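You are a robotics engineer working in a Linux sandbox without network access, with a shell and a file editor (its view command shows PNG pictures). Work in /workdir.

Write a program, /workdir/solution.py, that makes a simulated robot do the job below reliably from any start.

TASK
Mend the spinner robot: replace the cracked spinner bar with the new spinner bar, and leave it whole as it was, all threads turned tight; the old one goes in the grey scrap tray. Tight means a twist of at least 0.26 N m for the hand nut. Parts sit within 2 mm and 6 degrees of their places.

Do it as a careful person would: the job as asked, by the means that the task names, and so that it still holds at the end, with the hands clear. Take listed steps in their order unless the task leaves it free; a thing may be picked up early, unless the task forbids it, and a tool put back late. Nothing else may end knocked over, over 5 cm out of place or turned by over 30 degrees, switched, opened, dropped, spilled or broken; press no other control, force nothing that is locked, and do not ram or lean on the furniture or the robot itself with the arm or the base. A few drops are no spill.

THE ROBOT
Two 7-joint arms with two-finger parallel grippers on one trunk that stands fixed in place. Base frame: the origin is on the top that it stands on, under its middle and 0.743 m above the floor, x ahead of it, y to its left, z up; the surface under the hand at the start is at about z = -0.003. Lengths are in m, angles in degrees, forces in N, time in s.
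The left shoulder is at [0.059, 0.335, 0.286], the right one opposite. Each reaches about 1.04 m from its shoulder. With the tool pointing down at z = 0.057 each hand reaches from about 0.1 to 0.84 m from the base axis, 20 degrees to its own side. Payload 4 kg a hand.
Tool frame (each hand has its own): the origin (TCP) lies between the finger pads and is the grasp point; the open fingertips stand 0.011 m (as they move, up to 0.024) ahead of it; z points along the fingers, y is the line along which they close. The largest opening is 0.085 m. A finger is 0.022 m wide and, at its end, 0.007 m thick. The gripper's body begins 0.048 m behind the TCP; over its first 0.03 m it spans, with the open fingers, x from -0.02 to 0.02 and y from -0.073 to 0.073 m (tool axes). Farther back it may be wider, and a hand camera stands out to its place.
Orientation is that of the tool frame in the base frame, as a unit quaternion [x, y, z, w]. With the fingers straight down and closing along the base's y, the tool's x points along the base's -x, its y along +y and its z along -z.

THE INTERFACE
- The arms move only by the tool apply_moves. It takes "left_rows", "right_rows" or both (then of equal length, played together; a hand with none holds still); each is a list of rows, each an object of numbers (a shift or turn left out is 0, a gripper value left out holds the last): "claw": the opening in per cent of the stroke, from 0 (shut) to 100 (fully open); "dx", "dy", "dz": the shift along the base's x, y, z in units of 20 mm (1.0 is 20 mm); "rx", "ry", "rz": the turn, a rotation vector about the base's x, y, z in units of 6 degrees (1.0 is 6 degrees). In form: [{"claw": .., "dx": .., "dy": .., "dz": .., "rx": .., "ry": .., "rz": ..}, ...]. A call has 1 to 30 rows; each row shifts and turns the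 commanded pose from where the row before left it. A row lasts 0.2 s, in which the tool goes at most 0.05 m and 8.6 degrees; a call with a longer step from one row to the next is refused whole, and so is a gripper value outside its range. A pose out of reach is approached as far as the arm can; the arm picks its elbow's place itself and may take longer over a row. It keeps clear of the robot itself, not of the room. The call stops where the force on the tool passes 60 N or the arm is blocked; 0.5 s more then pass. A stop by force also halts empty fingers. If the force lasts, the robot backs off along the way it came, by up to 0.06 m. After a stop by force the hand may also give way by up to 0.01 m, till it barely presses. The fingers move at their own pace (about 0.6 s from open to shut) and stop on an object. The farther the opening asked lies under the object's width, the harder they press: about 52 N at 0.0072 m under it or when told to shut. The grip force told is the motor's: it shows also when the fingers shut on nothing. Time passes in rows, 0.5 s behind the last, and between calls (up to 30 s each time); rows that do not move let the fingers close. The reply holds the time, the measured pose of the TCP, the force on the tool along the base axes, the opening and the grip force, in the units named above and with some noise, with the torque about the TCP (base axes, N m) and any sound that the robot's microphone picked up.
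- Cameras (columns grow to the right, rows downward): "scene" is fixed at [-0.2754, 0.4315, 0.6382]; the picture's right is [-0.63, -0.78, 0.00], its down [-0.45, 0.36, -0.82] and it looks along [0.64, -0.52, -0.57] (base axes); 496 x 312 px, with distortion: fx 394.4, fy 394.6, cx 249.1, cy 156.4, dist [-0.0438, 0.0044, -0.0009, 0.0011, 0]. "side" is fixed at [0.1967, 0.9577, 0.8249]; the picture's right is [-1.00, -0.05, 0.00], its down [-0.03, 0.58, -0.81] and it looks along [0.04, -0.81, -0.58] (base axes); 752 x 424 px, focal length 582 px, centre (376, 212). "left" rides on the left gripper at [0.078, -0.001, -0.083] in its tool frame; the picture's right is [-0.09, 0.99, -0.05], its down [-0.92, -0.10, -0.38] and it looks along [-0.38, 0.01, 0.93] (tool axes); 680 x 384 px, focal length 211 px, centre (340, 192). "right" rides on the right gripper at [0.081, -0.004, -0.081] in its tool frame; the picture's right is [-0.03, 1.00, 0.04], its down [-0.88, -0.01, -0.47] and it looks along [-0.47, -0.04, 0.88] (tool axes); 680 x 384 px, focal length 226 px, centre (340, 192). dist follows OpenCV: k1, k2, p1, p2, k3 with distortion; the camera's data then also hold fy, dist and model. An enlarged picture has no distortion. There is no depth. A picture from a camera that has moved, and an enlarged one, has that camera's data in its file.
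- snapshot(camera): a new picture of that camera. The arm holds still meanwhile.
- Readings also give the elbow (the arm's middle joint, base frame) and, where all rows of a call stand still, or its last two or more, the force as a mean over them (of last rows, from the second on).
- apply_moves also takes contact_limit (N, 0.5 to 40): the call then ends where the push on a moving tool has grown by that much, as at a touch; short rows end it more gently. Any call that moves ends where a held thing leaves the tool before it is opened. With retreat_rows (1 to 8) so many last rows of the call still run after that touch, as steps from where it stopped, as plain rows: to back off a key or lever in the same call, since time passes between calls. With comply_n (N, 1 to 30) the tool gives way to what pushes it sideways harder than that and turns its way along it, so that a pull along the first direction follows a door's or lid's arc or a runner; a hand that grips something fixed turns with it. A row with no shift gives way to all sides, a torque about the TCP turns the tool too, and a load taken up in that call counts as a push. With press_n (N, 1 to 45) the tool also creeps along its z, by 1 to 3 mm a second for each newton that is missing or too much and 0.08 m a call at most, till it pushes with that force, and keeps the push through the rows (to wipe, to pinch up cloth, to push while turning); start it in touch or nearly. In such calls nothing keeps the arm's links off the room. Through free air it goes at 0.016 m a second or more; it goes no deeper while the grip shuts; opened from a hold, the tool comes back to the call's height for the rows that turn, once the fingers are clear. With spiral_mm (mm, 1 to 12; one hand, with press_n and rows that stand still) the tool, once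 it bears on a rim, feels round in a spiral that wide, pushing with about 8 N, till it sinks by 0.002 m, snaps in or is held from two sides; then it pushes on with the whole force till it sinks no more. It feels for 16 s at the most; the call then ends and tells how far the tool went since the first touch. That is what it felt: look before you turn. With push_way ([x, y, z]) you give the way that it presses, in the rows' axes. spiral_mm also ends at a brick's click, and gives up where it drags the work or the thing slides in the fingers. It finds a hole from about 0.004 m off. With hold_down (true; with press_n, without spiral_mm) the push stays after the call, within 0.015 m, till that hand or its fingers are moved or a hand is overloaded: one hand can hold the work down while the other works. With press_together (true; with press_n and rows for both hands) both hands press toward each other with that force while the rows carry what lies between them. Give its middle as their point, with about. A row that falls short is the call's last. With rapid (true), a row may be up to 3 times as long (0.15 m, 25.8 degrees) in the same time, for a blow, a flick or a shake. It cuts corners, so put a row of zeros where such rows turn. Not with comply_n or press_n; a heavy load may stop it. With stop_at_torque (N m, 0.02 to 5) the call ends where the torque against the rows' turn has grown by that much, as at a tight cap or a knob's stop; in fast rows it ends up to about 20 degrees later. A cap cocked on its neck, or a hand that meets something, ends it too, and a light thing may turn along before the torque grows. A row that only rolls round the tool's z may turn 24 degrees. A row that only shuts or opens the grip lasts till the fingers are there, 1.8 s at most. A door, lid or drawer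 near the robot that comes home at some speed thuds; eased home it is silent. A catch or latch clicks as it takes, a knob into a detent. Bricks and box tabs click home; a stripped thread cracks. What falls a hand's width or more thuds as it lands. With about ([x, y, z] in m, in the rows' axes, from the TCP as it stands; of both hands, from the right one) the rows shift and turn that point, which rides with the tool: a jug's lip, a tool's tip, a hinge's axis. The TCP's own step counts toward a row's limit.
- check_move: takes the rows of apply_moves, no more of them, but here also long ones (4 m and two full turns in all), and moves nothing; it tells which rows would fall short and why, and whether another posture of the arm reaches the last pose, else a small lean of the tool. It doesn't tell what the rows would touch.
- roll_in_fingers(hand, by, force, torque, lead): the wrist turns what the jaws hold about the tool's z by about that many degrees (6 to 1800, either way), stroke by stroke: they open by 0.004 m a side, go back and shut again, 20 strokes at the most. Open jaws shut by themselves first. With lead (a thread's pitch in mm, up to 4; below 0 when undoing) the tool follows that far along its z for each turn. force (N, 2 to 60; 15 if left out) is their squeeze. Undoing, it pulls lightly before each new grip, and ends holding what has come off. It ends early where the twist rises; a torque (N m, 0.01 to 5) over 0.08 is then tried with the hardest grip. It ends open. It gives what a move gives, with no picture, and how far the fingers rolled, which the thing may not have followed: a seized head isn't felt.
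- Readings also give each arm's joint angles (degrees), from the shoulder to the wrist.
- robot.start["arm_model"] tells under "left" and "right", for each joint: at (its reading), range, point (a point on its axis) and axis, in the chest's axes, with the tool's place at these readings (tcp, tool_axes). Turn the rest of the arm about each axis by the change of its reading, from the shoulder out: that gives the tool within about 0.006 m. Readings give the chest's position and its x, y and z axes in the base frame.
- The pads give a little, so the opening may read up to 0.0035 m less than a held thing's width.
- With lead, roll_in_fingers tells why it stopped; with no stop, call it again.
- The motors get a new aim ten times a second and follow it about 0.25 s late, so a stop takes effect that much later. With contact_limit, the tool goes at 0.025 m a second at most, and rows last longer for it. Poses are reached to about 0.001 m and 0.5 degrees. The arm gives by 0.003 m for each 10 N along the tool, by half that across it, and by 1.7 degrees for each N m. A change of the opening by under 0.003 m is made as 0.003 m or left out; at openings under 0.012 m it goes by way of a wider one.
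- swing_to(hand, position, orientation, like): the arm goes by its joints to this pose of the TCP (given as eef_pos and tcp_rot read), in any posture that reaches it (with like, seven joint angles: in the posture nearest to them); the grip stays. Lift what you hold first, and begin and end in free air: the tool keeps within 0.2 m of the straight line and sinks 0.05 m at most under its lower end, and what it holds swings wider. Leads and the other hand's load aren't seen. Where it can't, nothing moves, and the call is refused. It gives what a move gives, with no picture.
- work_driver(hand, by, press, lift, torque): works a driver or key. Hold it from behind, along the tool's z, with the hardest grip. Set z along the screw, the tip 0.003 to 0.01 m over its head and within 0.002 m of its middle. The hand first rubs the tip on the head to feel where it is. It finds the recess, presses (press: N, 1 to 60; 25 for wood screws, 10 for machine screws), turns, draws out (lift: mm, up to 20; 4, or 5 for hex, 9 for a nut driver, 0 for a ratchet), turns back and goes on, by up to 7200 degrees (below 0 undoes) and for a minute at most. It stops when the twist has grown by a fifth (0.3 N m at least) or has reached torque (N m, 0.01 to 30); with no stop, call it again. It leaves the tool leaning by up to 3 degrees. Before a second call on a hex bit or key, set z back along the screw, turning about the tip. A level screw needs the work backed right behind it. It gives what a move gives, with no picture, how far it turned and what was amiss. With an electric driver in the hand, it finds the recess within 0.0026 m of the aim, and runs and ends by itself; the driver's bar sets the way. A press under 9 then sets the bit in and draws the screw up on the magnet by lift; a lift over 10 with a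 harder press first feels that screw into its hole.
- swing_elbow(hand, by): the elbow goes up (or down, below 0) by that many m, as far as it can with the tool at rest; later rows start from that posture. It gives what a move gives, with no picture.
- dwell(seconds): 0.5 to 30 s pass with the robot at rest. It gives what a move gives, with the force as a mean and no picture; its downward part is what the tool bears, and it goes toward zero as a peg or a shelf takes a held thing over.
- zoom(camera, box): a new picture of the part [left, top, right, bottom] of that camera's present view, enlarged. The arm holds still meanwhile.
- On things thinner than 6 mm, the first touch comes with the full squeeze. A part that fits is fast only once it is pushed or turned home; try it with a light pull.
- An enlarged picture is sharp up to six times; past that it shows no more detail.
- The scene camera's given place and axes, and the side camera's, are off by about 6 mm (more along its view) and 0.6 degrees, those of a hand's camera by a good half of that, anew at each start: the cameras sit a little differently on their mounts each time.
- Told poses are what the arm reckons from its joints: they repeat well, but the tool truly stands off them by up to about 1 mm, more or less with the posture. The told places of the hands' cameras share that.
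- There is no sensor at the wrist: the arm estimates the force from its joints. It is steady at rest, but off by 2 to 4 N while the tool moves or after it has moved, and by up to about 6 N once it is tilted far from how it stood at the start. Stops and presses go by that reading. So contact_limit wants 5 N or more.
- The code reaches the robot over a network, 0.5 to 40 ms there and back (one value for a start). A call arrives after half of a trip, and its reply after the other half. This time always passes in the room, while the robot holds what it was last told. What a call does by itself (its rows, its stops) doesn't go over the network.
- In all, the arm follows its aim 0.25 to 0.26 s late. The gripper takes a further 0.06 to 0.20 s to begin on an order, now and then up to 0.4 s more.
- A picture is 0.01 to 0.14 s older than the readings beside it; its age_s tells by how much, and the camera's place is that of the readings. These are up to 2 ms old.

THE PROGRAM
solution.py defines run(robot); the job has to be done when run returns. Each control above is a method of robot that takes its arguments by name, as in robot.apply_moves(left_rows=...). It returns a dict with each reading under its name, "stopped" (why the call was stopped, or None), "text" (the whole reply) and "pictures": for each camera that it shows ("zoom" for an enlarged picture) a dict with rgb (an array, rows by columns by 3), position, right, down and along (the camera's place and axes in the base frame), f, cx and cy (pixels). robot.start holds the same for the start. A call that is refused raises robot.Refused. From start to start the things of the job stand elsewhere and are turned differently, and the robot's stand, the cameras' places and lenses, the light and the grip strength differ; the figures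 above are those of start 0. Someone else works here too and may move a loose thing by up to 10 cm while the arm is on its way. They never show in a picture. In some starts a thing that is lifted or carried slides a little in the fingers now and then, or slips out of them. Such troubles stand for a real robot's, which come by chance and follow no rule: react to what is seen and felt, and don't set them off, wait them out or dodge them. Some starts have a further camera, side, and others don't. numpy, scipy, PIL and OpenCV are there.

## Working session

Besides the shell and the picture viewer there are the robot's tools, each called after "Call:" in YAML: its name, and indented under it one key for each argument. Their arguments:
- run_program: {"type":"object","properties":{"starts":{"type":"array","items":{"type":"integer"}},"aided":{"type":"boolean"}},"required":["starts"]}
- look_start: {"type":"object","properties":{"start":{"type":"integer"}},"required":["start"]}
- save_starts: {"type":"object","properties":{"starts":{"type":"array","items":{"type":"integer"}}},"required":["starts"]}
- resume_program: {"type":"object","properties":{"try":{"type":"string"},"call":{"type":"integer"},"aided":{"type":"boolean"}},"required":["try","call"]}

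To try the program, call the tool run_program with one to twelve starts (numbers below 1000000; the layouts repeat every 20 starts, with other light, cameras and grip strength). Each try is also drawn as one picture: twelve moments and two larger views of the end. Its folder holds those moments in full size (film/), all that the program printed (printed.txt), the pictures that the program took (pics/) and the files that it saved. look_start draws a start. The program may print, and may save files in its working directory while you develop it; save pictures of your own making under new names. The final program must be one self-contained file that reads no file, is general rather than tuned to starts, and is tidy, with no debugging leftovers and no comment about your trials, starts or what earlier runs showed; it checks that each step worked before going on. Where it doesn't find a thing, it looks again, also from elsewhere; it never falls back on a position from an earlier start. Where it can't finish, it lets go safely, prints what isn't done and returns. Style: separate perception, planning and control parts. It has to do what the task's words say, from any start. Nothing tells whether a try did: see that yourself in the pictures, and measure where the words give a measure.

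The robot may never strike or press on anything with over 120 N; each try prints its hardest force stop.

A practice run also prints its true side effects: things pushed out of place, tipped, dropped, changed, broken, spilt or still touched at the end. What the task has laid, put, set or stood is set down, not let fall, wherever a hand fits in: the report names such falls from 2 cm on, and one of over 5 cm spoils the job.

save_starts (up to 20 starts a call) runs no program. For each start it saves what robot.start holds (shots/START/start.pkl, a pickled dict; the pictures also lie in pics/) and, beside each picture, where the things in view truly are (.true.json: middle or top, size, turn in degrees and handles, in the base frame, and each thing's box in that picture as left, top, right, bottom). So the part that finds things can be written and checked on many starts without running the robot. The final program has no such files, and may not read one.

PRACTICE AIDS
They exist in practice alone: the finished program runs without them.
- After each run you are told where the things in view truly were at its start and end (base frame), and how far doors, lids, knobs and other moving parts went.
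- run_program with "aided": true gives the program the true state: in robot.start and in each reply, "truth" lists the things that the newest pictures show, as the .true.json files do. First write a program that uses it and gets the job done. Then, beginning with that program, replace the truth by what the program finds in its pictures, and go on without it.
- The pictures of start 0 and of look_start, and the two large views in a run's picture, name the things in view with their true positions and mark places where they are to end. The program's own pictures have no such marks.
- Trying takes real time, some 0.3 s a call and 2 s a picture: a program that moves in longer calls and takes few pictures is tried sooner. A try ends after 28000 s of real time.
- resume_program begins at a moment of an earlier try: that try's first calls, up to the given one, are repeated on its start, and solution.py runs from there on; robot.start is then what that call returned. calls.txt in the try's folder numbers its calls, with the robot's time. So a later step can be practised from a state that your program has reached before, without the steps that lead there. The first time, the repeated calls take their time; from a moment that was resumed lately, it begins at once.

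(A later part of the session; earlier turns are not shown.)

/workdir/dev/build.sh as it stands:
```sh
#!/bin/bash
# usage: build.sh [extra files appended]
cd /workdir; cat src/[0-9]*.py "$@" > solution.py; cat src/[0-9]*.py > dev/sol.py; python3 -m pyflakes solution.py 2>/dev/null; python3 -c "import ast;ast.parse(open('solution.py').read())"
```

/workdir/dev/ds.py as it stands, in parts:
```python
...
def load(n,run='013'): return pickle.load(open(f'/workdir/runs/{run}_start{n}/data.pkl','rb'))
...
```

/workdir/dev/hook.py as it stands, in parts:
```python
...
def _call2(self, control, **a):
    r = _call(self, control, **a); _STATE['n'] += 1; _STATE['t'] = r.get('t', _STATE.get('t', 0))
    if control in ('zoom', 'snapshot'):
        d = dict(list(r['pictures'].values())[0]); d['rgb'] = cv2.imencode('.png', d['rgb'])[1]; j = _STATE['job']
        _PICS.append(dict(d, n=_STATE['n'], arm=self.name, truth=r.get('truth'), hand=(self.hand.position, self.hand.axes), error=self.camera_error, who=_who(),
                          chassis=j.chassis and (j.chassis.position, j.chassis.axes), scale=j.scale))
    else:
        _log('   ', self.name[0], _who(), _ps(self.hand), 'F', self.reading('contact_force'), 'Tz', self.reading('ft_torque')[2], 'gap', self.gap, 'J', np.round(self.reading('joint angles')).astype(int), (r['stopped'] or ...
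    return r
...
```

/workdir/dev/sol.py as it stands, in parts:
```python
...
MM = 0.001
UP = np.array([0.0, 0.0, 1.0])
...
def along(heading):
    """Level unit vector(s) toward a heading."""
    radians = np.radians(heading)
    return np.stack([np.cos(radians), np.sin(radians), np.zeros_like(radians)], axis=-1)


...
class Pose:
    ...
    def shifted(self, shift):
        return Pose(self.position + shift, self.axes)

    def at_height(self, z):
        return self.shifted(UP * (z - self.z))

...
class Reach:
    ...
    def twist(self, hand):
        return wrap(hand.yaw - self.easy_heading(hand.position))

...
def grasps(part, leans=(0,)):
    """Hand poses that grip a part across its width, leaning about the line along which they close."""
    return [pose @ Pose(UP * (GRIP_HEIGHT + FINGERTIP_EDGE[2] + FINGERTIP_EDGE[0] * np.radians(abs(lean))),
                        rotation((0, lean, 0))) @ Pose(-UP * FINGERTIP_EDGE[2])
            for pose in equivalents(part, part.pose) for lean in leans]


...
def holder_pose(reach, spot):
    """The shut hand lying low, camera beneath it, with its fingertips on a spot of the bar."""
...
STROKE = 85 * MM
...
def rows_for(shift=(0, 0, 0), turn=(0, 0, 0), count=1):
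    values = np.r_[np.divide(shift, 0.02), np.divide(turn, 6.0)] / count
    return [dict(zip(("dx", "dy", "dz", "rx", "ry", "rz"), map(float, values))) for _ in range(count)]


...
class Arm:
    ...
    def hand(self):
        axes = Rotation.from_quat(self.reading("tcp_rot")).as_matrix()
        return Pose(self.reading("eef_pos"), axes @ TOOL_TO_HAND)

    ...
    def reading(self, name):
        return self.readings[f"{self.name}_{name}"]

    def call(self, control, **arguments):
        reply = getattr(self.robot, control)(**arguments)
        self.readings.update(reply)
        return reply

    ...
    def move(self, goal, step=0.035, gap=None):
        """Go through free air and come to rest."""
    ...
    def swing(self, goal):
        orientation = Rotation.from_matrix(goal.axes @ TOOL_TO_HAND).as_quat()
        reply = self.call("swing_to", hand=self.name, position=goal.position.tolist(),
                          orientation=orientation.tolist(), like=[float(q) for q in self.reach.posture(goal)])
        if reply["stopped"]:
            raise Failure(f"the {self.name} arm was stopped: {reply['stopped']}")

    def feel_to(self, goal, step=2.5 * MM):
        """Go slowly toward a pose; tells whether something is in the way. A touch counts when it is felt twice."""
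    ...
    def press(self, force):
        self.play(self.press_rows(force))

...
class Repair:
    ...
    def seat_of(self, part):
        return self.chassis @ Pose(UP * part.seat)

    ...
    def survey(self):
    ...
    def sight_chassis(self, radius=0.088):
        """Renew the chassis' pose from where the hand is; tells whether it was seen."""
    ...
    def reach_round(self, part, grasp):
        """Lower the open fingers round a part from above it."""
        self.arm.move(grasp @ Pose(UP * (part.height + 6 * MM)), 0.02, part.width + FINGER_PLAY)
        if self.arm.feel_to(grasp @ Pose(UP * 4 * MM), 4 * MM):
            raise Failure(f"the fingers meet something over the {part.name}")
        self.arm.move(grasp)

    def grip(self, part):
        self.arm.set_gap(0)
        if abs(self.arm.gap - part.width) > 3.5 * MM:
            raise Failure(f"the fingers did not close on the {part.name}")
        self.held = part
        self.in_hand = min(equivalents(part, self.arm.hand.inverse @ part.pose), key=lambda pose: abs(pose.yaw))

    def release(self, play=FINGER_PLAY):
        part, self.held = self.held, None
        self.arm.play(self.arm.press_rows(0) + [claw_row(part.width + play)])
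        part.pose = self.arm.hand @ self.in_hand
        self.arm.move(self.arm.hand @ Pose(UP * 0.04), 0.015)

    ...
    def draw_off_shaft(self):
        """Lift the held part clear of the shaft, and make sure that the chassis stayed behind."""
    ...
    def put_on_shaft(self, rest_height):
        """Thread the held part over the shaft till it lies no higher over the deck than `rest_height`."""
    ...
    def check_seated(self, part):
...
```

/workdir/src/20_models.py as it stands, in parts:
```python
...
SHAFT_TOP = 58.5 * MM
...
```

View /workdir/runs/016_start0/film.png

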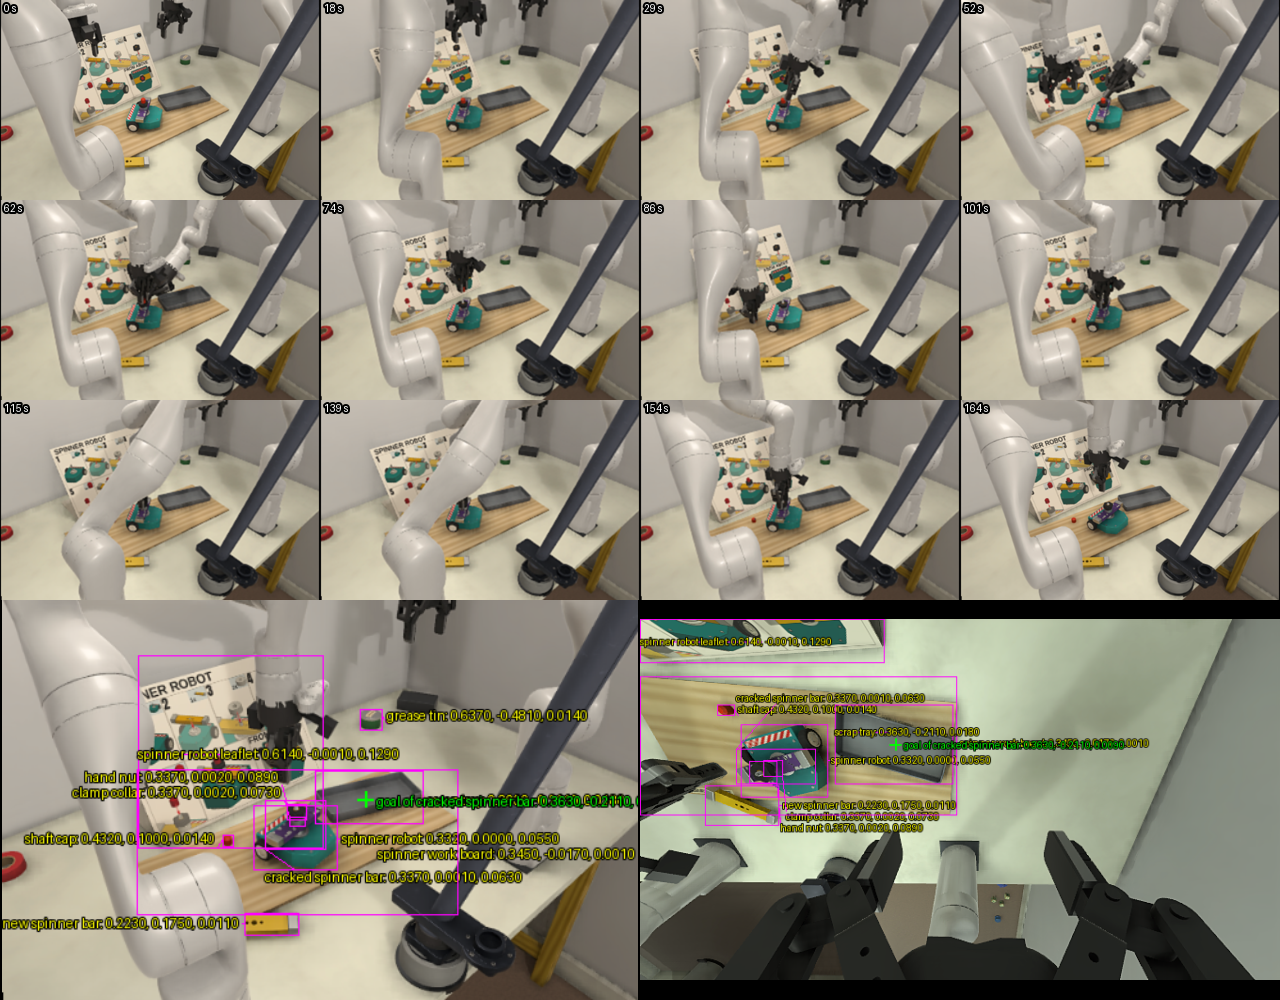

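```bash
cd /workdir && grep -E 'stroke' runs/016_start0/log.txt | sed -n '4,12p' | cut -c1-230; echo; grep -E 'stroke' runs/016_start2/log.txt | cut -c1-230| sed -n '4,60p'; grep -l roll_in_fingers runs/*/solution.py; ls runs | tr '\n' ' '
```

```text
[70 t112]     l play<set_gap<grip<stroke [360.8   7.9 104.5] y-148.4 l[0. 0.] F [-1.6, 3.5, -0.5] Tz 0.02 gap 0.0316 J [ 19  40 -44 103  35  51  70]  
[71 t115]     l play<stroke<undo_nut<remove_nut [360.2   7.1 105. ] y31.3 l[0.1 0. ] F [-4.5, 4.4, 8.3] Tz 0.06 gap 0.0316 J [ 87  47  66 106 -49  62 -33]  
[72 t118]     l play<turn_back<stroke<undo_nut [361.1   7.5 104.7] y-148.5 l[0.2 0.2] F [-0.2, 1.6, 1.0] Tz -0.03 gap 0.0476 J [  9  52 -65 102  53  63  55]  
[73 t120]     l play<set_gap<grip<stroke [360.8   7.5 104.7] y-148.5 l[0.2 0.2] F [-0.6, 2.7, 1.5] Tz -0.04 gap 0.0316 J [  9  52 -65 102  53  63  55]  
[74 t123]     l play<stroke<undo_nut<remove_nut [360.4   7.1 105.3] y31.6 l[-0.  -0.3] F [-2.5, 2.3, 9.4] Tz 0.0 gap 0.0316 J [ 87  47  66 106 -50  61 -33]  
[75 t126]     l play<turn_back<stroke<undo_nut [361.5   7.1 105.6] y-148.5 l[-0.1  0.2] F [-0.8, 1.2, 0.3] Tz 0.08 gap 0.0476 J [  9  51 -65 102  52  63  56]  
[76 t128]     l play<set_gap<grip<stroke [361.    7.5 105.5] y-148.7 l[0.  0.3] F [-1.1, 1.7, 0.6] Tz 0.09 gap 0.0316 J [  9  51 -65 102  52  63  56]  
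[77 t130]     l play<stroke<undo_nut<remove_nut [360.    6.8 106. ] y31.3 l[-0.  -0.3] F [-4.9, 2.3, 9.0] Tz 0.06 gap 0.0316 J [ 87  47  66 106 -50  62 -33]  
[78 t134]     l play<turn_back<stroke<undo_nut [361.3   7.  106.7] y-148.5 l[-0.1  0.2] F [-0.7, 1.3, 0.5] Tz -0.08 gap 0.0476 J [  9  51 -65 102  52  63  56]  

[70 t106]     l play<set_gap<grip<stroke [354.3  21.9 102.7] y165.9 l[ 0.2 -0.3] F [0.7, 0.9, -0.7] Tz -0.06 gap 0.0312 J [ 12  44 -54 106  44  54 107]  
[71 t109]     l play<stroke<undo_nut<remove_nut [355.3  20.9 103.4] y-14.3 l[-0.1  0.2] F [0.0, -0.1, 9.5] Tz -0.15 gap 0.0312 J [ 90  52  76 108 -56  68  21]  
[72 t112]     l play<turn_back<stroke<undo_nut [355.3  22.3 103.1] y165.6 l[-0.1 -0.5] F [0.3, -1.0, -0.3] Tz -0.09 gap 0.0473 J [ 12  44 -55 106  45  54 107]  
[73 t113]     l play<set_gap<grip<stroke [354.3  21.8 103.4] y165.6 l[-0.1 -0.5] F [-0.4, 0.1, 0.6] Tz -0.16 gap 0.0312 J [ 12  44 -55 106  44  54 107]  
[74 t116]     l play<stroke<undo_nut<remove_nut [354.9  20.9 104.2] y-14.3 l[-0.1  0.4] F [-0.6, -1.3, 8.5] Tz -0.21 gap 0.0312 J [ 90  53  76 108 -56  68  21]  
[75 t119]     l play<turn_back<stroke<undo_nut [355.5  22.2 104.2] y165.7 l[ 0.2 -0.3] F [-0.2, 0.4, 0.4] Tz -0.17 gap 0.0473 J [ 12  44 -54 106  44  55 108]  
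[76 t120]     l play<turn_back<stroke<undo_nut [354.2  21.6 103. ] y165.7 l[ 0.3 -0.2] F [0.2, 1.8, -0.1] Tz -0.11 gap 0.0473 J [ 12  44 -54 106  44  54 107]  
[77 t121]     l play<set_gap<grip<stroke [354.2  21.8 103. ] y165.7 l[ 0.4 -0.2] F [0.6, 0.7, 0.4] Tz -0.09 gap 0.0312 J [ 12  44 -54 106  44  54 107]  
[78 t124]     l play<stroke<undo_nut<remove_nut [354.8  21.1 103.6] y-14.5 l[-0.3  0.3] F [0.6, -1.3, 7.6] Tz -0.08 gap 0.0312 J [ 90  53  76 109 -57  68  22]  
[79 t127]     l play<turn_back<stroke<undo_nut [355.4  22.  103.5] y165.6 l[ 0.1 -0.2] F [0.1, 0.5, 0.2] Tz -0.1 gap 0.0473 J [ 12  44 -54 106  44  54 108]  
[80 t128]     l play<set_gap<grip<stroke [355.2  21.9 103.4] y165.6 l[ 0.1 -0.2] F [1.8, -1.2, 0.1] Tz -0.11 gap 0.0312 J [ 12  44 -54 106  44  54 108]  
[81 t131]     l play<stroke<undo_nut<remove_nut [354.3  21.3 104. ] y-14.5 l[-0.1  0.2] F [-1.8, -0.2, 8.9] Tz -0.18 gap 0.0312 J [ 90  53  76 109 -56  68  21]  
[82 t134]     l play<turn_back<stroke<undo_nut [354.9  21.9 104.1] y165.7 l[ 0.2 -0.1] F [0.8, 0.1, -0.2] Tz -0.13 gap 0.0473 J [ 12  44 -54 106  44  54 108]  
[89 t141]     l play<set_gap<grip<stroke [354.9  21.8 104.9] y165.6 l[ 0.3 -0. ] F [2.6, -1.7, 2.1] Tz -0.18 gap 0.0312 J [ 12  44 -54 106  44  55 108]  
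[90 t144]     l play<stroke<undo_nut<remove_nut [355.   21.4 105.5] y-14.6 l[-0.4  0.2] F [-1.5, -0.7, 10.6] Tz -0.2 gap 0.0312 J [ 90  52  76 109 -56  68  22]  
[91 t147]     l play<turn_back<stroke<undo_nut [355.1  23.  104.8] y165.4 l[ 0.2 -0.1] F [0.9, 0.7, 0.4] Tz -0.1 gap 0.0473 J [ 12  44 -54 106  44  54 108]  
[92 t148]     l play<set_gap<grip<stroke [354.8  21.9 105. ] y165.4 l[ 0.2 -0.1] F [0.0, 1.0, -0.1] Tz -0.12 gap 0.0312 J [ 12  44 -54 106  44  54 108]  
[93 t151]     l play<stroke<undo_nut<remove_nut [355.1  21.4 105.5] y-14.5 l[-0.3  0.2] F [-0.1, -0.5, 8.3] Tz -0.19 gap 0.0312 J [ 90  52  76 109 -56  68  21]  
[94 t155]     l play<turn_back<stroke<undo_nut [355.   23.  105.6] y165.3 l[ 0.3 -0.2] F [1.6, 1.0, -0.6] Tz -0.17 gap 0.0473 J [ 12  44 -54 106  44  55 108]  
[95 t156]     l play<set_gap<grip<stroke [355.1  22.4 105.6] y165.7 l[ 0.2 -0.1] F [0.1, -1.4, 1.1] Tz -0.05 gap 0.0312 J [ 12  43 -54 106  44  54 108]  
[96 t159]     l play<stroke<undo_nut<remove_nut [354.9  22.  106.4] y-14.5 l[-0.2  0.1] F [-0.1, -1.1, 8.1] Tz -0.12 gap 0.0312 J [ 90  52  76 109 -56  68  21]  
[97 t163]     l play<turn_back<stroke<undo_nut [354.   22.  107.2] y165.7 l[ 0.3 -0. ] F [1.2, 0.6, -0.2] Tz -0.08 gap 0.0473 J [ 12  43 -54 106  43  55 108]  
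[98 t164]     l play<turn_back<stroke<undo_nut [354.5  21.8 105.8] y165.7 l[ 0.3 -0. ] F [1.3, 0.3, 0.3] Tz -0.06 gap 0.0473 J [ 12  43 -54 106  43  55 108]  
[99 t166]     l play<set_gap<grip<stroke [354.7  22.4 105.8] y165.7 l[ 0.4 -0.2] F [1.6, 2.0, 1.0] Tz -0.1 gap 0.0312 J [ 12  43 -54 106  43  55 108]  
[100 t168]     l play<stroke<undo_nut<remove_nut [355.4  21.5 106.6] y-14.6 l[-0.5  0.1] F [1.7, 1.7, 8.0] Tz -0.12 gap 0.0312 J [ 90  52  76 109 -56  68  22]  
[101 t172]     l play<turn_back<stroke<undo_nut [354.9  21.9 106.8] y165.5 l[ 0.2 -0.1] F [0.4, 0.3, 0.3] Tz 0.0 gap 0.0473 J [ 12  43 -54 106  43  54 109]  
[108 t178]     l play<set_gap<grip<stroke [354.6  22.4 106.6] y165.2 l[-0.1 -0.1] F [0.8, -0.8, 0.1] Tz -0.07 gap 0.0312 J [ 12  43 -54 106  43  54 109]  
[109 t181]     l play<stroke<undo_nut<remove_nut [355.1  21.6 107.5] y-14.8 l[0.1 0.1] F [-0.1, 0.9, 9.9] Tz -0.02 gap 0.0312 J [ 91  53  77 108 -56  69  21]  
[110 t185]     l play<turn_back<stroke<undo_nut [354.8  22.1 107.4] y165.3 l[-0.1  0.1] F [0.6, 1.0, 0.4] Tz -0.19 gap 0.0473 J [ 12  43 -54 106  43  54 110]  
[111 t186]     l play<set_gap<grip<stroke [355.1  22.2 107.3] y165.3 l[0.  0.2] F [0.3, 0.7, 0.5] Tz -0.21 gap 0.0312 J [ 12  43 -54 106  43  54 110]  
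[112 t189]     l play<stroke<undo_nut<remove_nut [355.   21.8 108.1] y-14.7 l[-0.  -0.2] F [0.7, -0.6, 7.6] Tz -0.17 gap 0.0312 J [ 91  53  77 109 -56  69  22]  
[113 t193]     l play<turn_back<stroke<undo_nut [354.2  22.3 108.9] y165.7 l[-0.1  0.1] F [1.0, 0.5, 0.1] Tz 0.1 gap 0.0473 J [ 12  43 -54 106  42  54 109]  
[114 t194]     l play<turn_back<stroke<undo_nut [354.3  22.1 106.3] y165.7 l[-0.1  0.2] F [1.1, 0.5, 0.4] Tz -0.03 gap 0.0473 J [ 12  43 -54 106  43  54 109]  
[115 t195]     l play<set_gap<grip<stroke [354.4  22.5 106.4] y165.4 l[-0.1  0.2] F [1.7, 0.6, 0.9] Tz -0.11 gap 0.0312 J [ 12  43 -54 106  43  54 109]  
[116 t198]     l play<stroke<undo_nut<remove_nut [355.2  21.1 107.4] y-14.7 l[ 0.2 -0.3] F [-0.3, 2.2, 8.8] Tz -0.04 gap 0.0312 J [ 91  53  77 108 -56  69  21]  
[117 t201]     l play<turn_back<stroke<undo_nut [355.2  22.5 107.9] y165.1 l[-0.2  0. ] F [0.0, 0.0, 0.3] Tz -0.18 gap 0.0473 J [ 12  43 -54 106  43  54 110]  
[118 t203]     l play<set_gap<grip<stroke [354.3  22.1 107.5] y165.4 l[-0.1  0. ] F [0.8, 0.2, -0.6] Tz -0.21 gap 0.0312 J [ 12  43 -54 106  43  54 109]  
[119 t206]     l play<stroke<undo_nut<remove_nut [354.5  21.6 108.3] y-14.6 l[ 0.1 -0. ] F [0.6, -0.5, 8.4] Tz -0.16 gap 0.0312 J [ 91  53  77 108 -56  69  21]  
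[120 t209]     l play<turn_back<stroke<undo_nut [354.5  22.3 108.3] y165.2 l[-0.2  0. ] F [1.2, 0.2, -0.6] Tz -0.18 gap 0.0473 J [ 12  43 -54 106  42  54 110]  
[127 t216]     l play<set_gap<grip<stroke [354.   22.2 109. ] y165.6 l[-0.2  0. ] F [0.5, -0.8, 0.9] Tz 0.0 gap 0.0312 J [ 12  42 -54 106  42  54 110]  
[128 t219]     l play<stroke<undo_nut<remove_nut [354.3  21.9 109.9] y-14.5 l[ 0.2 -0. ] F [0.0, 1.0, 9.9] Tz -0.18 gap 0.0312 J [ 91  53  78 108 -56  69  21]  
[129 t222]     l play<turn_back<stroke<undo_nut [354.1  22.4 110.3] y165.5 l[-0.4 -0.1] F [-0.4, -0.1, -0.4] Tz -0.14 gap 0.0473 J [ 12  43 -54 106  42  54 109]  
[130 t224]     l play<set_gap<grip<stroke [354.   22.7 109.9] y165.6 l[-0.3  0.2] F [1.3, 0.1, -0.7] Tz -0.12 gap 0.0312 J [ 11  43 -54 106  42  54 110]  
[131 t226]     l play<stroke<undo_nut<remove_nut [354.   21.5 110.9] y-14.3 l[ 0.2 -0.1] F [-1.0, 0.3, 8.7] Tz -0.22 gap 0.0312 J [ 92  53  78 108 -56  70  21]  
[132 t230]     l play<turn_back<stroke<undo_nut [354.7  22.2 111.1] y165.5 l[-0.2 -0.1] F [0.7, -0.5, 0.1] Tz -0.01 gap 0.0473 J [ 12  42 -54 106  42  54 110]  
[133 t231]     l play<set_gap<grip<stroke [353.8  22.5 111. ] y165.5 l[-0.2 -0.1] F [0.5, -0.7, 0.1] Tz -0.07 gap 0.0312 J [ 12  42 -54 106  42  54 110]  
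[134 t234]     l play<stroke<undo_nut<remove_nut [355.1  21.9 111.2] y-14.4 l[ 0.1 -0. ] F [1.8, -0.4, 9.3] Tz -0.11 gap 0.0312 J [ 91  53  78 108 -56  70  21]  
[135 t237]     l play<turn_back<stroke<undo_nut [354.2  22.5 112.1] y165.6 l[-0.2 -0.1] F [-0.1, 0.6, 0.3] Tz -0.14 gap 0.0473 J [ 12  42 -54 106  42  54 110]  
[136 t238]     l play<turn_back<stroke<undo_nut [354.3  22.3 110.1] y165.7 l[-0.1  0. ] F [1.1, 0.2, -0.4] Tz -0.16 gap 0.0473 J [ 12  42 -53 106  42  54 110]  
runs/005_start2/solution.py
002_start0 003_start0 003_start2 004_start2 005_start2 006_start2 007_start2 008_start2 009_start2 010_start2 011_start2 012_start1 012_start10 012_start12 012_start5 013_start0 013_start1 013_start10 013_start11 013_start12 013_start15 013_start3 013_start4 013_start5 013_start7 015_start0 015_start10 015_start12 015_start19 015_start2 015_start4 015_start6 015_start7 016_start0 016_start2 016_start7 
```

```bash
cd /workdir && grep -n -B6 -A10 roll_in_fingers runs/005_start2/solution.py | head -80; cut -c1-700 runs/005_start2/printed.txt | head -60; cat runs/005_start2/calls.txt | tail -12
```

```text
70-    b.snap(h); b.tr('nut','spinner robot')
71-    for i in range(6):
72-        r=b.call('apply_moves',left_rows=[{'rz':1.4},{},{}]); print(i,short(r))
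73-    b.snap(h); b.tr('nut','spinner robot')
74-    r=b.call('apply_moves',left_rows=[{'dz':0.15},{'dz':0.15},{},{}]); print(short(r))
75-    for i in range(3):
76:        r=b.call('roll_in_fingers',hand=h,by=-720,lead=-1.5); print(short(r)); print([l for l in r['text'].split('\n') if not l.startswith(('left_','right_','chest'))])
77-        b.zoomat(h,c-[0,0,0.015],0.03); b.tr('nut','spinner robot')
STOP stopped in row 13 (left hand): the force on the tool changed by as much as was asked; the commanded pose now lies on the row's line, as far along as the tool got
[0.3596, 0.1401, 0.0308] yaw -0.1 F[0.8, -0.1, 1.1] Tz -0.13 gap 0.0168 stopped in row 13 (left hand): the force on the tool changed by as much as was asked; the commanded pose now lies on the row's line, as far along as the tool got 
[0.3539, 0.0198, 0.103] yaw -34.3 F[-1.4, -3.3, 2.0] Tz -0.21 gap 0.0312  
0 [0.3545, 0.0205, 0.1029] yaw -32.9 F[-0.3, -2.0, 2.2] Tz -0.22 gap 0.0312  
1 [0.3545, 0.0207, 0.1029] yaw -31.3 F[-0.7, -2.2, 2.9] Tz -0.07 gap 0.0312  
2 [0.3544, 0.0206, 0.1029] yaw -29.9 F[-2.2, -1.1, 2.7] Tz -0.15 gap 0.0312  
3 [0.3545, 0.0205, 0.1029] yaw -28.4 F[-2.7, -2.3, 2.8] Tz -0.21 gap 0.0312  
4 [0.3548, 0.021, 0.1029] yaw -26.9 F[-1.0, 0.0, 3.6] Tz -0.18 gap 0.0312  
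5 [0.3548, 0.0209, 0.1029] yaw -25.3 F[-1.2, -0.8, 3.2] Tz -0.19 gap 0.0312  
     spinner robot [0.356, 0.018, 0.052] -92.0 0
     hand nut [0.361, 0.018, 0.082] -85.0 0
[0.3548, 0.0209, 0.1029] yaw -25.2 F[-3.0, 2.5, 16.6] Tz -0.14 gap 0.0312  
0 [0.3548, 0.0207, 0.1029] yaw -23.9 F[-3.0, 1.5, 16.9] Tz -0.13 gap 0.0312  
1 [0.3547, 0.0205, 0.1029] yaw -22.3 F[-1.9, 1.2, 15.5] Tz -0.16 gap 0.0312  
2 [0.3547, 0.0204, 0.1029] yaw -20.9 F[-1.3, 1.0, 15.5] Tz -0.14 gap 0.0312  
3 [0.3547, 0.0203, 0.1029] yaw -19.3 F[-4.1, -0.1, 15.9] Tz -0.13 gap 0.0312  
4 [0.3547, 0.0201, 0.1029] yaw -17.7 F[-4.7, 0.0, 15.1] Tz -0.15 gap 0.0312  
5 [0.3546, 0.0199, 0.1031] yaw -16.4 F[-5.4, -1.5, 15.7] Tz -0.05 gap 0.0312  
6 [0.3546, 0.0198, 0.1031] yaw -14.7 F[-3.9, -0.8, 15.5] Tz -0.08 gap 0.0312  
7 [0.3546, 0.0196, 0.1031] yaw -13.4 F[-3.9, -0.7, 15.3] Tz -0.08 gap 0.0312  
     spinner robot [0.356, 0.018, 0.052] -92.0 0
     hand nut [0.361, 0.018, 0.082] -73.0 0
0 [0.3545, 0.0187, 0.1028] yaw -4.8 F[-2.3, -3.1, 13.6] Tz -0.14 gap 0.0312  
1 [0.3546, 0.0178, 0.1031] yaw 3.7 F[-3.5, -3.4, 14.3] Tz -0.15 gap 0.0312  
2 [0.3548, 0.0171, 0.1032] yaw 11.7 F[-1.5, -5.9, 13.9] Tz -0.07 gap 0.0312  
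3 [0.3553, 0.0163, 0.103] yaw 20.2 F[-1.4, -6.9, 12.9] Tz -0.12 gap 0.0312  
4 [0.3557, 0.0158, 0.1031] yaw 28.6 F[-1.5, -6.4, 14.8] Tz -0.15 gap 0.0312  
5 [0.3561, 0.0155, 0.1035] yaw 36.9 F[-0.3, -7.2, 14.9] Tz -0.2 gap 0.0312  
     spinner robot [0.357, 0.019, 0.052] -91.0 0
     hand nut [0.361, 0.019, 0.083] -23.0 0
[0.3573, 0.0213, 0.1035] yaw 37.6 F[2.2, -2.4, 2.6] Tz -0.23 gap 0.0312  
[0.3618, 0.0269, 0.1064] yaw -142.3 F[0.8, 0.2, -0.6] Tz -0.16 gap 0.0461  
['t: 141.4', 'fingers rolled: -720.0', 'strokes: 5']
     spinner robot [0.357, 0.026, 0.052] -82.0 0
     hand nut [0.362, 0.027, 0.085] -22.0 0
[0.3608, 0.028, 0.1097] yaw -141.3 F[0.3, 0.8, -0.1] Tz -0.05 gap 0.0473  
['t: 215.7', 'fingers rolled: -720.0', 'strokes: 6']
     spinner robot [0.357, 0.028, 0.052] -80.0 0
     hand nut [0.361, 0.029, 0.087] -21.0 0
[0.3592, 0.0284, 0.1162] yaw -141.1 F[0.2, -0.5, -1.2] Tz -0.22 gap 0.0473  
['t: 290.6', 'fingers rolled: -720.0', 'strokes: 6']
     spinner robot [0.354, 0.027, 0.052] -75.0 0
     hand nut [0.358, 0.029, 0.09] -21.0 0
81 80.2 s apply_moves
82 80.2 s snapshot
83 81.6 s apply_moves
84 141.4 s roll_in_fingers
85 141.4 s snapshot
86 141.5 s zoom
87 215.7 s roll_in_fingers
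88 215.7 s snapshot
89 215.7 s zoom
90 290.6 s roll_in_fingers
91 290.6 s snapshot
92 290.6 s zoom
```

```bash
cd /workdir && cat > dev/x1.py <<'EOF'

def run(robot):
    job = Repair(robot); job.survey(); self = job
    holder, cap = self.right, self.cap
    rest = holder.hand
    spot = np.array([0.034, 0, self.collar.seat]) * (np.sign(self.chassis.axes[1, 0]) * holder.reach.side, 1, 1)
    hold = holder_pose(holder.reach, self.chassis @ spot)
    ready = hold.shifted(0.04 * along(hold.yaw) + 0.13 * UP)
    grasp = min(grasps(cap), key=lambda hand: along(hand.yaw) @ along(hold.yaw) + 9 * (abs(self.arm.reach.twist(hand)) > 100))
    aside = grasp.shifted((0, -0.15 * holder.reach.side, 0)).at_height(self.safe_z + 0.03)
    self.arm.move(aside)
    holder.swing(ready)
    hold, grasp = self.chassis.inverse @ hold, self.chassis.inverse @ grasp
    holder.move(self.chassis @ hold.shifted(UP * 0.015), gap=0)
    f0 = holder.reading('contact_force')[2]
    holder.feel_to(self.chassis @ hold.shifted(-UP * 0.01))
    holder.press(40)
    print('holder', holder.reading('contact_force')[2] - f0, (holder.hand.z - (self.chassis @ hold).z) * 1000)
    self.arm.move(self.chassis @ grasp.at_height(0.11))
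    self.sight_chassis()
    cap.pose = self.seat_of(cap)
    self.reach_round(cap, self.chassis @ grasp)
    self.grip(cap)
    z0, g0, h0 = self.arm.hand.z, self.arm.reading('contact_force')[2], holder.hand.z
    for i in range(24):
        r = self.arm.call('apply_moves', left_rows=rows_for(UP * MM) + rows_for(count=2))
        print(i, 'dz %.1f F %.1f holder dz %.1f F %.1f' % ((self.arm.hand.z - z0) * 1000, self.arm.reading('contact_force')[2] - g0, (holder.hand.z - h0) * 1000, holder.reading('contact_force')[2] - f0), r.get('heard') or '')
        if r.get('heard'): break
    self.arm.move(self.arm.hand.at_height(z0 + 0.022), 3 * MM)
    holder.press(0)
    holder.move(holder.hand.shifted(0.012 * UP))
    holder.move(holder.hand.shifted(0.08 * along(holder.hand.yaw) + 0.03 * UP))
    holder.move(holder.hand.shifted(0.13 * UP), gap=STROKE)
    holder.swing(rest)
    self.draw_off_shaft()
    self.put_on_shaft(SHAFT_TOP * self.scale - 2.5 * MM)
    g0 = self.arm.reading('contact_force')[2]
    for i in range(16):
        r = self.arm.call('apply_moves', left_rows=rows_for(-UP * MM) + rows_for(count=2))
        print(i, 'push dz %.1f F %.1f' % ((self.arm.hand.z - z0) * 1000, self.arm.reading('contact_force')[2]), r.get('heard') or '')
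        if r.get('heard'): break
    self.arm.pressed = (i + 1) * MM
    self.release()
    self.check_seated(cap)
EOF
dev/build.sh dev/x1.py dev/hook.py; python3 - <<'EOF'
import json,glob
for s in range(20):
    d={}
    for f in glob.glob(f'/workdir/shots/{s}/pics/*.true.json'):
        j=json.load(open(f))
        for t in (j if isinstance(j,list) else j.get('things',[])): d[t['name']]=t
    print(s,[(k,[round(x,2) for x in d[k].get('middle',d[k].get('top'))[:2]],d[k].get('turn_deg',d[k].get('turn'))) for k in ('cracked spinner bar','new spinner bar','scrap tray') if k in d])
EOF
```

```text
Traceback (most recent call last):
  File "<stdin>", line 7, in <module>
TypeError: 'NoneType' object is not subscriptable
```

Call:
run_program:
  starts: [7,0,3,5,9,11]
  aided: true

```text
start 7: the program crashed; ended at 84 s after 53 calls; force stops 0; side effects: spinner cap is still touched; picture: runs/017_start7/film.png
truly, at the start (base frame, m): spinner robot middle [0.355, 0.142, 0.057], turned -92.0 degrees; new spinner bar middle [0.364, 0.377, 0.015], turned 178.0 degrees; clamp collar middle [0.36, 0.141, 0.075], turned -92.0 degrees; hand nut middle [0.36, 0.141, 0.088], turned -92.0 degrees; shaft cap middle [0.36, 0.141, 0.106], turned -92.0 degrees; cracked spinner bar middle [0.36, 0.141, 0.065], turned -92.0 degrees; grey scrap tray top [0.352, -0.11, 0.012], turned 83.0 degrees; spinner robot leaflet middle [0.6, 0.025, 0.131], turned -89.0 degrees; scrap tray middle [0.352, -0.11, 0.021], turned 83.0 degrees; spinner work board middle [0.32, 0.114, 0.003], turned -97.0 degrees; insulating tape roll middle [0.673, 0.486, 0.008], turned -43.0 degrees
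truly, at the end (base frame, m): spinner robot middle [0.356, 0.143, 0.057], turned -91.0 degrees; new spinner bar middle [0.364, 0.377, 0.015], turned 178.0 degrees; clamp collar middle [0.361, 0.143, 0.075], turned -91.0 degrees; hand nut middle [0.361, 0.143, 0.088], turned -91.0 degrees; shaft cap middle [0.361, 0.142, 0.128], turned -91.0 degrees; cracked spinner bar middle [0.361, 0.143, 0.065], turned -91.0 degrees; grey scrap tray top [0.352, -0.109, 0.012], turned 83.0 degrees; spinner work board middle [0.32, 0.114, 0.003], turned -97.0 degrees; spinner robot leaflet middle [0.6, 0.025, 0.131], turned -89.0 degrees; scrap tray middle [0.352, -0.109, 0.021], turned 83.0 degrees
holder 31.9 -0.3185193006626924
0 dz 0.0 F -0.5 holder dz 0.0 F 31.7 
1 dz 0.1 F -3.3 holder dz 0.0 F 31.6 
2 dz 0.1 F -6.7 holder dz 0.0 F 31.7 
3 dz 0.1 F -10.1 holder dz 0.0 F 31.6 
4 dz 0.1 F -13.1 holder dz 0.0 F 31.6 
5 dz 0.1 F -15.6 holder dz 0.0 F 31.6 
6 dz 0.1 F -18.1 holder dz 0.0 F 31.4 
7 dz -0.1 F -20.5 holder dz 0.0 F 31.3 
8 dz 0.0 F -23.0 holder dz -0.1 F 31.4 
9 dz 9.3 F -1.2 holder dz -0.1 F 30.5 pop
Traceback (most recent call last):
  File "solution.py", line 1290, in run
    try: _run(robot)
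         ~~~~^^^^^^^
  File "solution.py", line 1231, in run
    self.draw_off_shaft()
    ~~~~~~~~~~~~~~~~~~~^^
  File "solution.py", line 960, in draw_off_shaft
    raise Failure(f"the chassis comes along with the {self.held.name}")
<run_path>.Failure: the chassis comes along with the cap

start 0: the program ran to its end; ended at 108 s after 76 calls; force stops 0; side effects: none; picture: runs/017_start0/film.png
truly, at the start (base frame, m): spinner robot middle [0.357, 0.003, 0.055], turned -48.0 degrees; new spinner bar middle [0.223, 0.175, 0.011], turned -124.0 degrees; clamp collar middle [0.361, 0.006, 0.073], turned -48.0 degrees; hand nut middle [0.361, 0.006, 0.086], turned -48.0 degrees; shaft cap middle [0.361, 0.006, 0.104], turned -48.0 degrees; cracked spinner bar middle [0.361, 0.006, 0.063], turned -48.0 degrees; grey scrap tray top [0.362, -0.211, 0.009], turned 73.0 degrees; scrap tray middle [0.362, -0.211, 0.018], turned 73.0 degrees; spinner robot leaflet middle [0.614, -0.001, 0.129], turned -88.0 degrees; spinner work board middle [0.345, -0.017, 0.001], turned -95.0 degrees; grease tin middle [0.637, -0.481, 0.014], turned -69.0 degrees
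truly, at the end (base frame, m): spinner robot middle [0.358, 0.004, 0.055], turned -48.0 degrees; new spinner bar middle [0.223, 0.176, 0.011], turned -124.0 degrees; clamp collar middle [0.361, 0.007, 0.073], turned -48.0 degrees; hand nut middle [0.361, 0.007, 0.086], turned -48.0 degrees; shaft cap middle [0.361, 0.007, 0.104], turned 42.0 degrees; cracked spinner bar middle [0.361, 0.007, 0.063], turned -48.0 degrees; grey scrap tray top [0.363, -0.211, 0.009], turned 73.0 degrees; spinner work board middle [0.345, -0.016, 0.001], turned -95.0 degrees; spinner robot leaflet middle [0.614, -0.001, 0.129], turned -88.0 degrees; scrap tray middle [0.363, -0.211, 0.018], turned 73.0 degrees; grease tin middle [0.637, -0.481, 0.014], turned -69.0 degrees
holder 40.5 -0.8150682855631725
0 dz 0.0 F -2.6 holder dz 0.0 F 40.5 
1 dz 0.0 F -5.8 holder dz 0.0 F 40.4 
2 dz 0.1 F -9.0 holder dz 0.0 F 40.2 
3 dz 0.1 F -9.5 holder dz 0.1 F 40.4 
4 dz 6.9 F -0.4 holder dz 0.0 F 40.0 pop
0 push dz 1.5 F 2.8 
1 push dz 1.4 F 4.9 
2 push dz 1.4 F 7.0 
3 push dz 1.4 F 9.2 
4 push dz 1.3 F 11.1 
5 push dz 1.3 F 13.4 
6 push dz 1.3 F 15.3 
7 push dz 1.3 F 17.4 
8 push dz 1.3 F 18.7 
9 push dz 0.2 F 19.4 snap

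start 3: the program ran to its end; ended at 120 s after 85 calls; force stops 0; side effects: none; picture: runs/017_start3/film.png
truly, at the start (base frame, m): spinner robot middle [0.308, -0.055, 0.058], turned -69.0 degrees; new spinner bar middle [0.291, 0.209, 0.016], turned -3.0 degrees; clamp collar middle [0.313, -0.053, 0.077], turned -69.0 degrees; hand nut middle [0.313, -0.053, 0.09], turned -69.0 degrees; shaft cap middle [0.313, -0.053, 0.109], turned -69.0 degrees; cracked spinner bar middle [0.313, -0.053, 0.067], turned -69.0 degrees; grey scrap tray top [0.368, -0.281, 0.012], turned -96.0 degrees; scrap tray middle [0.368, -0.281, 0.022], turned -96.0 degrees; spinner robot leaflet middle [0.585, -0.099, 0.132], turned -93.0 degrees; grease tin middle [0.57, -0.551, 0.018], turned -131.0 degrees; spinner work board middle [0.311, -0.062, 0.004], turned -92.0 degrees
truly, at the end (base frame, m): spinner robot middle [0.308, -0.054, 0.058], turned -69.0 degrees; new spinner bar middle [0.291, 0.209, 0.016], turned -3.0 degrees; clamp collar middle [0.312, -0.053, 0.077], turned -69.0 degrees; hand nut middle [0.312, -0.053, 0.09], turned -69.0 degrees; shaft cap middle [0.312, -0.053, 0.11], turned 16.0 degrees; cracked spinner bar middle [0.312, -0.053, 0.067], turned -69.0 degrees; grey scrap tray top [0.368, -0.28, 0.012], turned -96.0 degrees; spinner work board middle [0.311, -0.062, 0.004], turned -92.0 degrees; spinner robot leaflet middle [0.585, -0.099, 0.132], turned -93.0 degrees; scrap tray middle [0.368, -0.28, 0.022], turned -96.0 degrees; grease tin middle [0.57, -0.551, 0.018], turned -131.0 degrees; battery charger middle [0.496, -0.735, 0.017], turned -96.0 degrees
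holder 41.599999999999994 -0.2610539656061339
0 dz 0.0 F -2.1 holder dz 0.0 F 41.6 
1 dz 0.0 F -5.1 holder dz 0.0 F 41.5 
2 dz 0.0 F -8.3 holder dz 0.0 F 41.6 
3 dz 0.0 F -11.6 holder dz 0.0 F 41.5 
4 dz 0.0 F -14.6 holder dz 0.0 F 41.5 
5 dz 0.0 F -17.2 holder dz 0.0 F 41.6 
6 dz 8.3 F 0.9 holder dz 0.0 F 41.4 pop
0 push dz 1.2 F 3.1 
1 push dz 1.1 F 4.9 
2 push dz 1.1 F 7.0 
3 push dz 1.1 F 9.0 
4 push dz 1.1 F 11.2 
5 push dz 1.0 F 13.0 
6 push dz 1.0 F 15.0 
7 push dz 1.0 F 16.7 
8 push dz 1.0 F 19.1 
9 push dz 1.0 F 20.6 
10 push dz 0.9 F 22.5 
11 push dz 0.3 F 23.6 
12 push dz 0.1 F 24.1 
13 push dz -0.4 F 25.5 
14 push dz -0.5 F 26.1 
15 push dz -1.5 F 26.4

start 5: the program ran to its end; ended at 131 s after 93 calls; force stops 0; side effects: none; picture: runs/017_start5/film.png
truly, at the start (base frame, m): spinner robot middle [0.264, 0.0, 0.054], turned -78.0 degrees; new spinner bar middle [0.183, 0.199, 0.012], turned 58.0 degrees; clamp collar middle [0.269, 0.001, 0.072], turned -78.0 degrees; hand nut middle [0.269, 0.001, 0.085], turned -78.0 degrees; shaft cap middle [0.269, 0.001, 0.103], turned -78.0 degrees; cracked spinner bar middle [0.269, 0.001, 0.062], turned -78.0 degrees; grey scrap tray top [0.353, -0.214, 0.008], turned 101.0 degrees; scrap tray middle [0.353, -0.214, 0.017], turned 101.0 degrees; spinner robot leaflet middle [0.578, 0.006, 0.128], turned -91.0 degrees; grease tin middle [0.648, -0.453, 0.014], turned -30.0 degrees; spinner work board middle [0.303, -0.009, 0.0], turned -88.0 degrees; insulating tape roll middle [0.604, 0.478, 0.005], turned -117.0 degrees
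truly, at the end (base frame, m): spinner robot middle [0.264, 0.003, 0.054], turned -79.0 degrees; new spinner bar middle [0.182, 0.2, 0.012], turned 58.0 degrees; clamp collar middle [0.269, 0.004, 0.072], turned -79.0 degrees; hand nut middle [0.269, 0.004, 0.085], turned -79.0 degrees; shaft cap middle [0.269, 0.004, 0.104], turned 10.0 degrees; cracked spinner bar middle [0.269, 0.004, 0.062], turned -79.0 degrees; grey scrap tray top [0.353, -0.213, 0.008], turned 101.0 degrees; spinner work board middle [0.302, -0.007, 0.0], turned -88.0 degrees; scrap tray middle [0.353, -0.213, 0.017], turned 101.0 degrees; spinner robot leaflet middle [0.578, 0.006, 0.128], turned -91.0 degrees; grease tin middle [0.648, -0.453, 0.014], turned -30.0 degrees
holder 43.2 -1.201347802064337
0 dz 0.3 F -2.1 holder dz -0.2 F 41.6 
1 dz 0.3 F -5.5 holder dz -0.2 F 42.4 
2 dz 0.3 F -8.5 holder dz -0.2 F 41.2 
3 dz 0.3 F -12.2 holder dz -0.2 F 41.8 
4 dz 0.4 F -15.7 holder dz -0.2 F 41.9 
5 dz 0.5 F -18.1 holder dz -0.1 F 42.2 
6 dz 0.3 F -20.7 holder dz -0.1 F 42.4 
7 dz 0.2 F -24.6 holder dz -0.1 F 42.0 
8 dz 0.4 F -25.7 holder dz -0.2 F 42.1 
9 dz 0.7 F -28.1 holder dz -0.1 F 42.0 
10 dz 0.8 F -28.3 holder dz 0.0 F 42.1 
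11 dz 1.5 F -29.8 holder dz 0.3 F 42.1 
12 dz 2.1 F -32.3 holder dz 0.5 F 41.8 
13 dz 2.3 F -37.2 holder dz 0.5 F 42.1 
14 dz 2.6 F -38.3 holder dz 0.8 F 43.0 
15 dz 15.4 F -0.2 holder dz -0.4 F 39.8 pop
0 push dz 1.2 F 3.3 
1 push dz 1.1 F 5.7 
2 push dz 1.1 F 8.0 
3 push dz 1.1 F 10.4 
4 push dz 1.1 F 12.4 
5 push dz 1.1 F 14.4 
6 push dz 1.0 F 17.1 
7 push dz 1.0 F 18.7 
8 push dz 1.0 F 21.2 
9 push dz 1.0 F 23.4 
10 push dz 1.0 F 25.8 
11 push dz 1.1 F 27.9 
12 push dz 1.1 F 30.5 
13 push dz 1.1 F 32.6 
14 push dz 1.1 F 35.1 
15 push dz 1.0 F 37.2

start 9: the program ran to its end; ended at 132 s after 97 calls; force stops 0; side effects: none; picture: runs/017_start9/film.png
truly, at the start (base frame, m): spinner robot middle [0.373, -0.004, 0.051], turned -86.0 degrees; new spinner bar middle [0.233, 0.202, 0.008], turned 13.0 degrees; clamp collar middle [0.378, -0.004, 0.07], turned -86.0 degrees; hand nut middle [0.378, -0.004, 0.083], turned -86.0 degrees; shaft cap middle [0.378, -0.004, 0.102], turned -86.0 degrees; cracked spinner bar middle [0.378, -0.004, 0.06], turned -86.0 degrees; grey scrap tray top [0.396, -0.237, 0.004], turned -98.0 degrees; scrap tray middle [0.396, -0.237, 0.014], turned -98.0 degrees; spinner robot leaflet middle [0.622, 0.014, 0.124], turned -89.0 degrees; spinner work board middle [0.352, -0.03, -0.004], turned -92.0 degrees; grease tin middle [0.629, -0.523, 0.01], turned -62.0 degrees
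truly, at the end (base frame, m): spinner robot middle [0.373, -0.001, 0.051], turned -86.0 degrees; new spinner bar middle [0.233, 0.202, 0.008], turned 13.0 degrees; clamp collar middle [0.378, -0.001, 0.07], turned -86.0 degrees; hand nut middle [0.378, -0.001, 0.083], turned -86.0 degrees; shaft cap middle [0.377, 0.0, 0.103], turned -7.0 degrees; cracked spinner bar middle [0.378, -0.001, 0.06], turned -86.0 degrees; grey scrap tray top [0.396, -0.237, 0.004], turned -98.0 degrees; spinner work board middle [0.352, -0.029, -0.004], turned -92.0 degrees; spinner robot leaflet middle [0.622, 0.014, 0.124], turned -89.0 degrees; scrap tray middle [0.396, -0.237, 0.014], turned -98.0 degrees; grease tin middle [0.629, -0.523, 0.01], turned -62.0 degrees
holder 39.1 -1.0107834730006675
0 dz 0.0 F -1.3 holder dz 0.0 F 38.8 
1 dz 0.0 F -4.5 holder dz 0.0 F 39.3 
2 dz 0.0 F -7.8 holder dz 0.0 F 39.2 
3 dz 0.0 F -11.1 holder dz 0.0 F 39.6 
4 dz 0.0 F -14.3 holder dz 0.0 F 39.3 
5 dz 0.1 F -16.7 holder dz 0.0 F 39.1 
6 dz 0.1 F -18.8 holder dz 0.0 F 38.6 
7 dz 0.1 F -20.8 holder dz 0.0 F 38.8 
8 dz 0.1 F -22.9 holder dz 0.0 F 38.9 
9 dz 0.1 F -24.5 holder dz 0.0 F 38.9 
10 dz -0.1 F -26.4 holder dz 0.0 F 38.8 
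11 dz -0.1 F -29.1 holder dz 0.1 F 39.0 
12 dz 0.1 F -31.1 holder dz 0.2 F 39.1 
13 dz 0.2 F -31.3 holder dz 0.2 F 39.3 
14 dz 0.4 F -33.2 holder dz 0.3 F 39.2 
15 dz 0.8 F -35.1 holder dz 0.4 F 39.0 
16 dz 1.2 F -37.1 holder dz 0.6 F 38.4 
17 dz 1.6 F -36.9 holder dz 0.6 F 38.6 
18 dz 2.0 F -38.9 holder dz 0.6 F 38.3 
19 dz 20.2 F 0.0 holder dz -0.4 F 36.0 pop
0 push dz 1.0 F 2.1 
1 push dz 1.0 F 4.2 
2 push dz 1.0 F 6.3 
3 push dz 1.0 F 7.9 
4 push dz 1.0 F 10.2 
5 push dz 0.9 F 11.9 
6 push dz 0.9 F 14.0 
7 push dz 0.9 F 15.9 
8 push dz 0.9 F 18.1 
9 push dz 0.9 F 20.1 
10 push dz 0.9 F 22.2 
11 push dz 0.8 F 24.2 
12 push dz 0.8 F 25.8 
13 push dz 0.8 F 27.8 
14 push dz 0.8 F 29.8 
15 push dz 0.8 F 31.8

start 11: the program crashed; ended at 81 s after 51 calls; force stops 0; side effects: spinner cap is still touched; picture: runs/017_start11/film.png
truly, at the start (base frame, m): spinner robot middle [0.369, 0.106, 0.053], turned -78.0 degrees; new spinner bar middle [0.307, 0.32, 0.012], turned 47.0 degrees; clamp collar middle [0.373, 0.107, 0.072], turned -78.0 degrees; hand nut middle [0.373, 0.107, 0.084], turned -78.0 degrees; shaft cap middle [0.373, 0.107, 0.102], turned -78.0 degrees; cracked spinner bar middle [0.373, 0.107, 0.062], turned -78.0 degrees; grey scrap tray top [0.399, -0.102, 0.009], turned 79.0 degrees; scrap tray middle [0.399, -0.102, 0.018], turned 79.0 degrees; spinner work board middle [0.357, 0.094, 0.0], turned -94.0 degrees; spinner robot leaflet middle [0.612, 0.074, 0.129], turned -99.0 degrees; insulating tape roll middle [0.702, 0.619, 0.006], turned -64.0 degrees
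truly, at the end (base frame, m): spinner robot middle [0.369, 0.107, 0.053], turned -78.0 degrees; new spinner bar middle [0.307, 0.321, 0.012], turned 47.0 degrees; clamp collar middle [0.373, 0.108, 0.072], turned -78.0 degrees; hand nut middle [0.373, 0.108, 0.084], turned -78.0 degrees; shaft cap middle [0.373, 0.107, 0.124], turned -78.0 degrees; cracked spinner bar middle [0.373, 0.108, 0.062], turned -78.0 degrees; grey scrap tray top [0.399, -0.101, 0.009], turned 79.0 degrees; spinner work board middle [0.358, 0.095, 0.0], turned -94.0 degrees; spinner robot leaflet middle [0.612, 0.074, 0.129], turned -99.0 degrees; scrap tray middle [0.399, -0.101, 0.018], turned 79.0 degrees; grease tin middle [0.587, -0.425, 0.015], turned -113.0 degrees
holder 34.9 -0.8465664412338897
0 dz 0.0 F 0.0 holder dz 0.2 F 34.4 
1 dz 0.0 F -2.6 holder dz 0.2 F 34.3 
2 dz 0.0 F -4.7 holder dz 0.2 F 33.8 
3 dz 0.0 F -7.4 holder dz 0.2 F 34.5 
4 dz 0.0 F -9.1 holder dz 0.2 F 34.4 
5 dz 0.0 F -11.0 holder dz 0.2 F 33.8 
6 dz 7.2 F 0.1 holder dz 0.2 F 33.4 pop
Traceback (most recent call last):
  File "solution.py", line 1290, in run
    try: _run(robot)
         ~~~~^^^^^^^
  File "solution.py", line 1231, in run
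    self.draw_off_shaft()
    ~~~~~~~~~~~~~~~~~~~^^
  File "solution.py", line 960, in draw_off_shaft
    raise Failure(f"the chassis comes along with the {self.held.name}")
<run_path>.Failure: the chassis comes along with the cap
```

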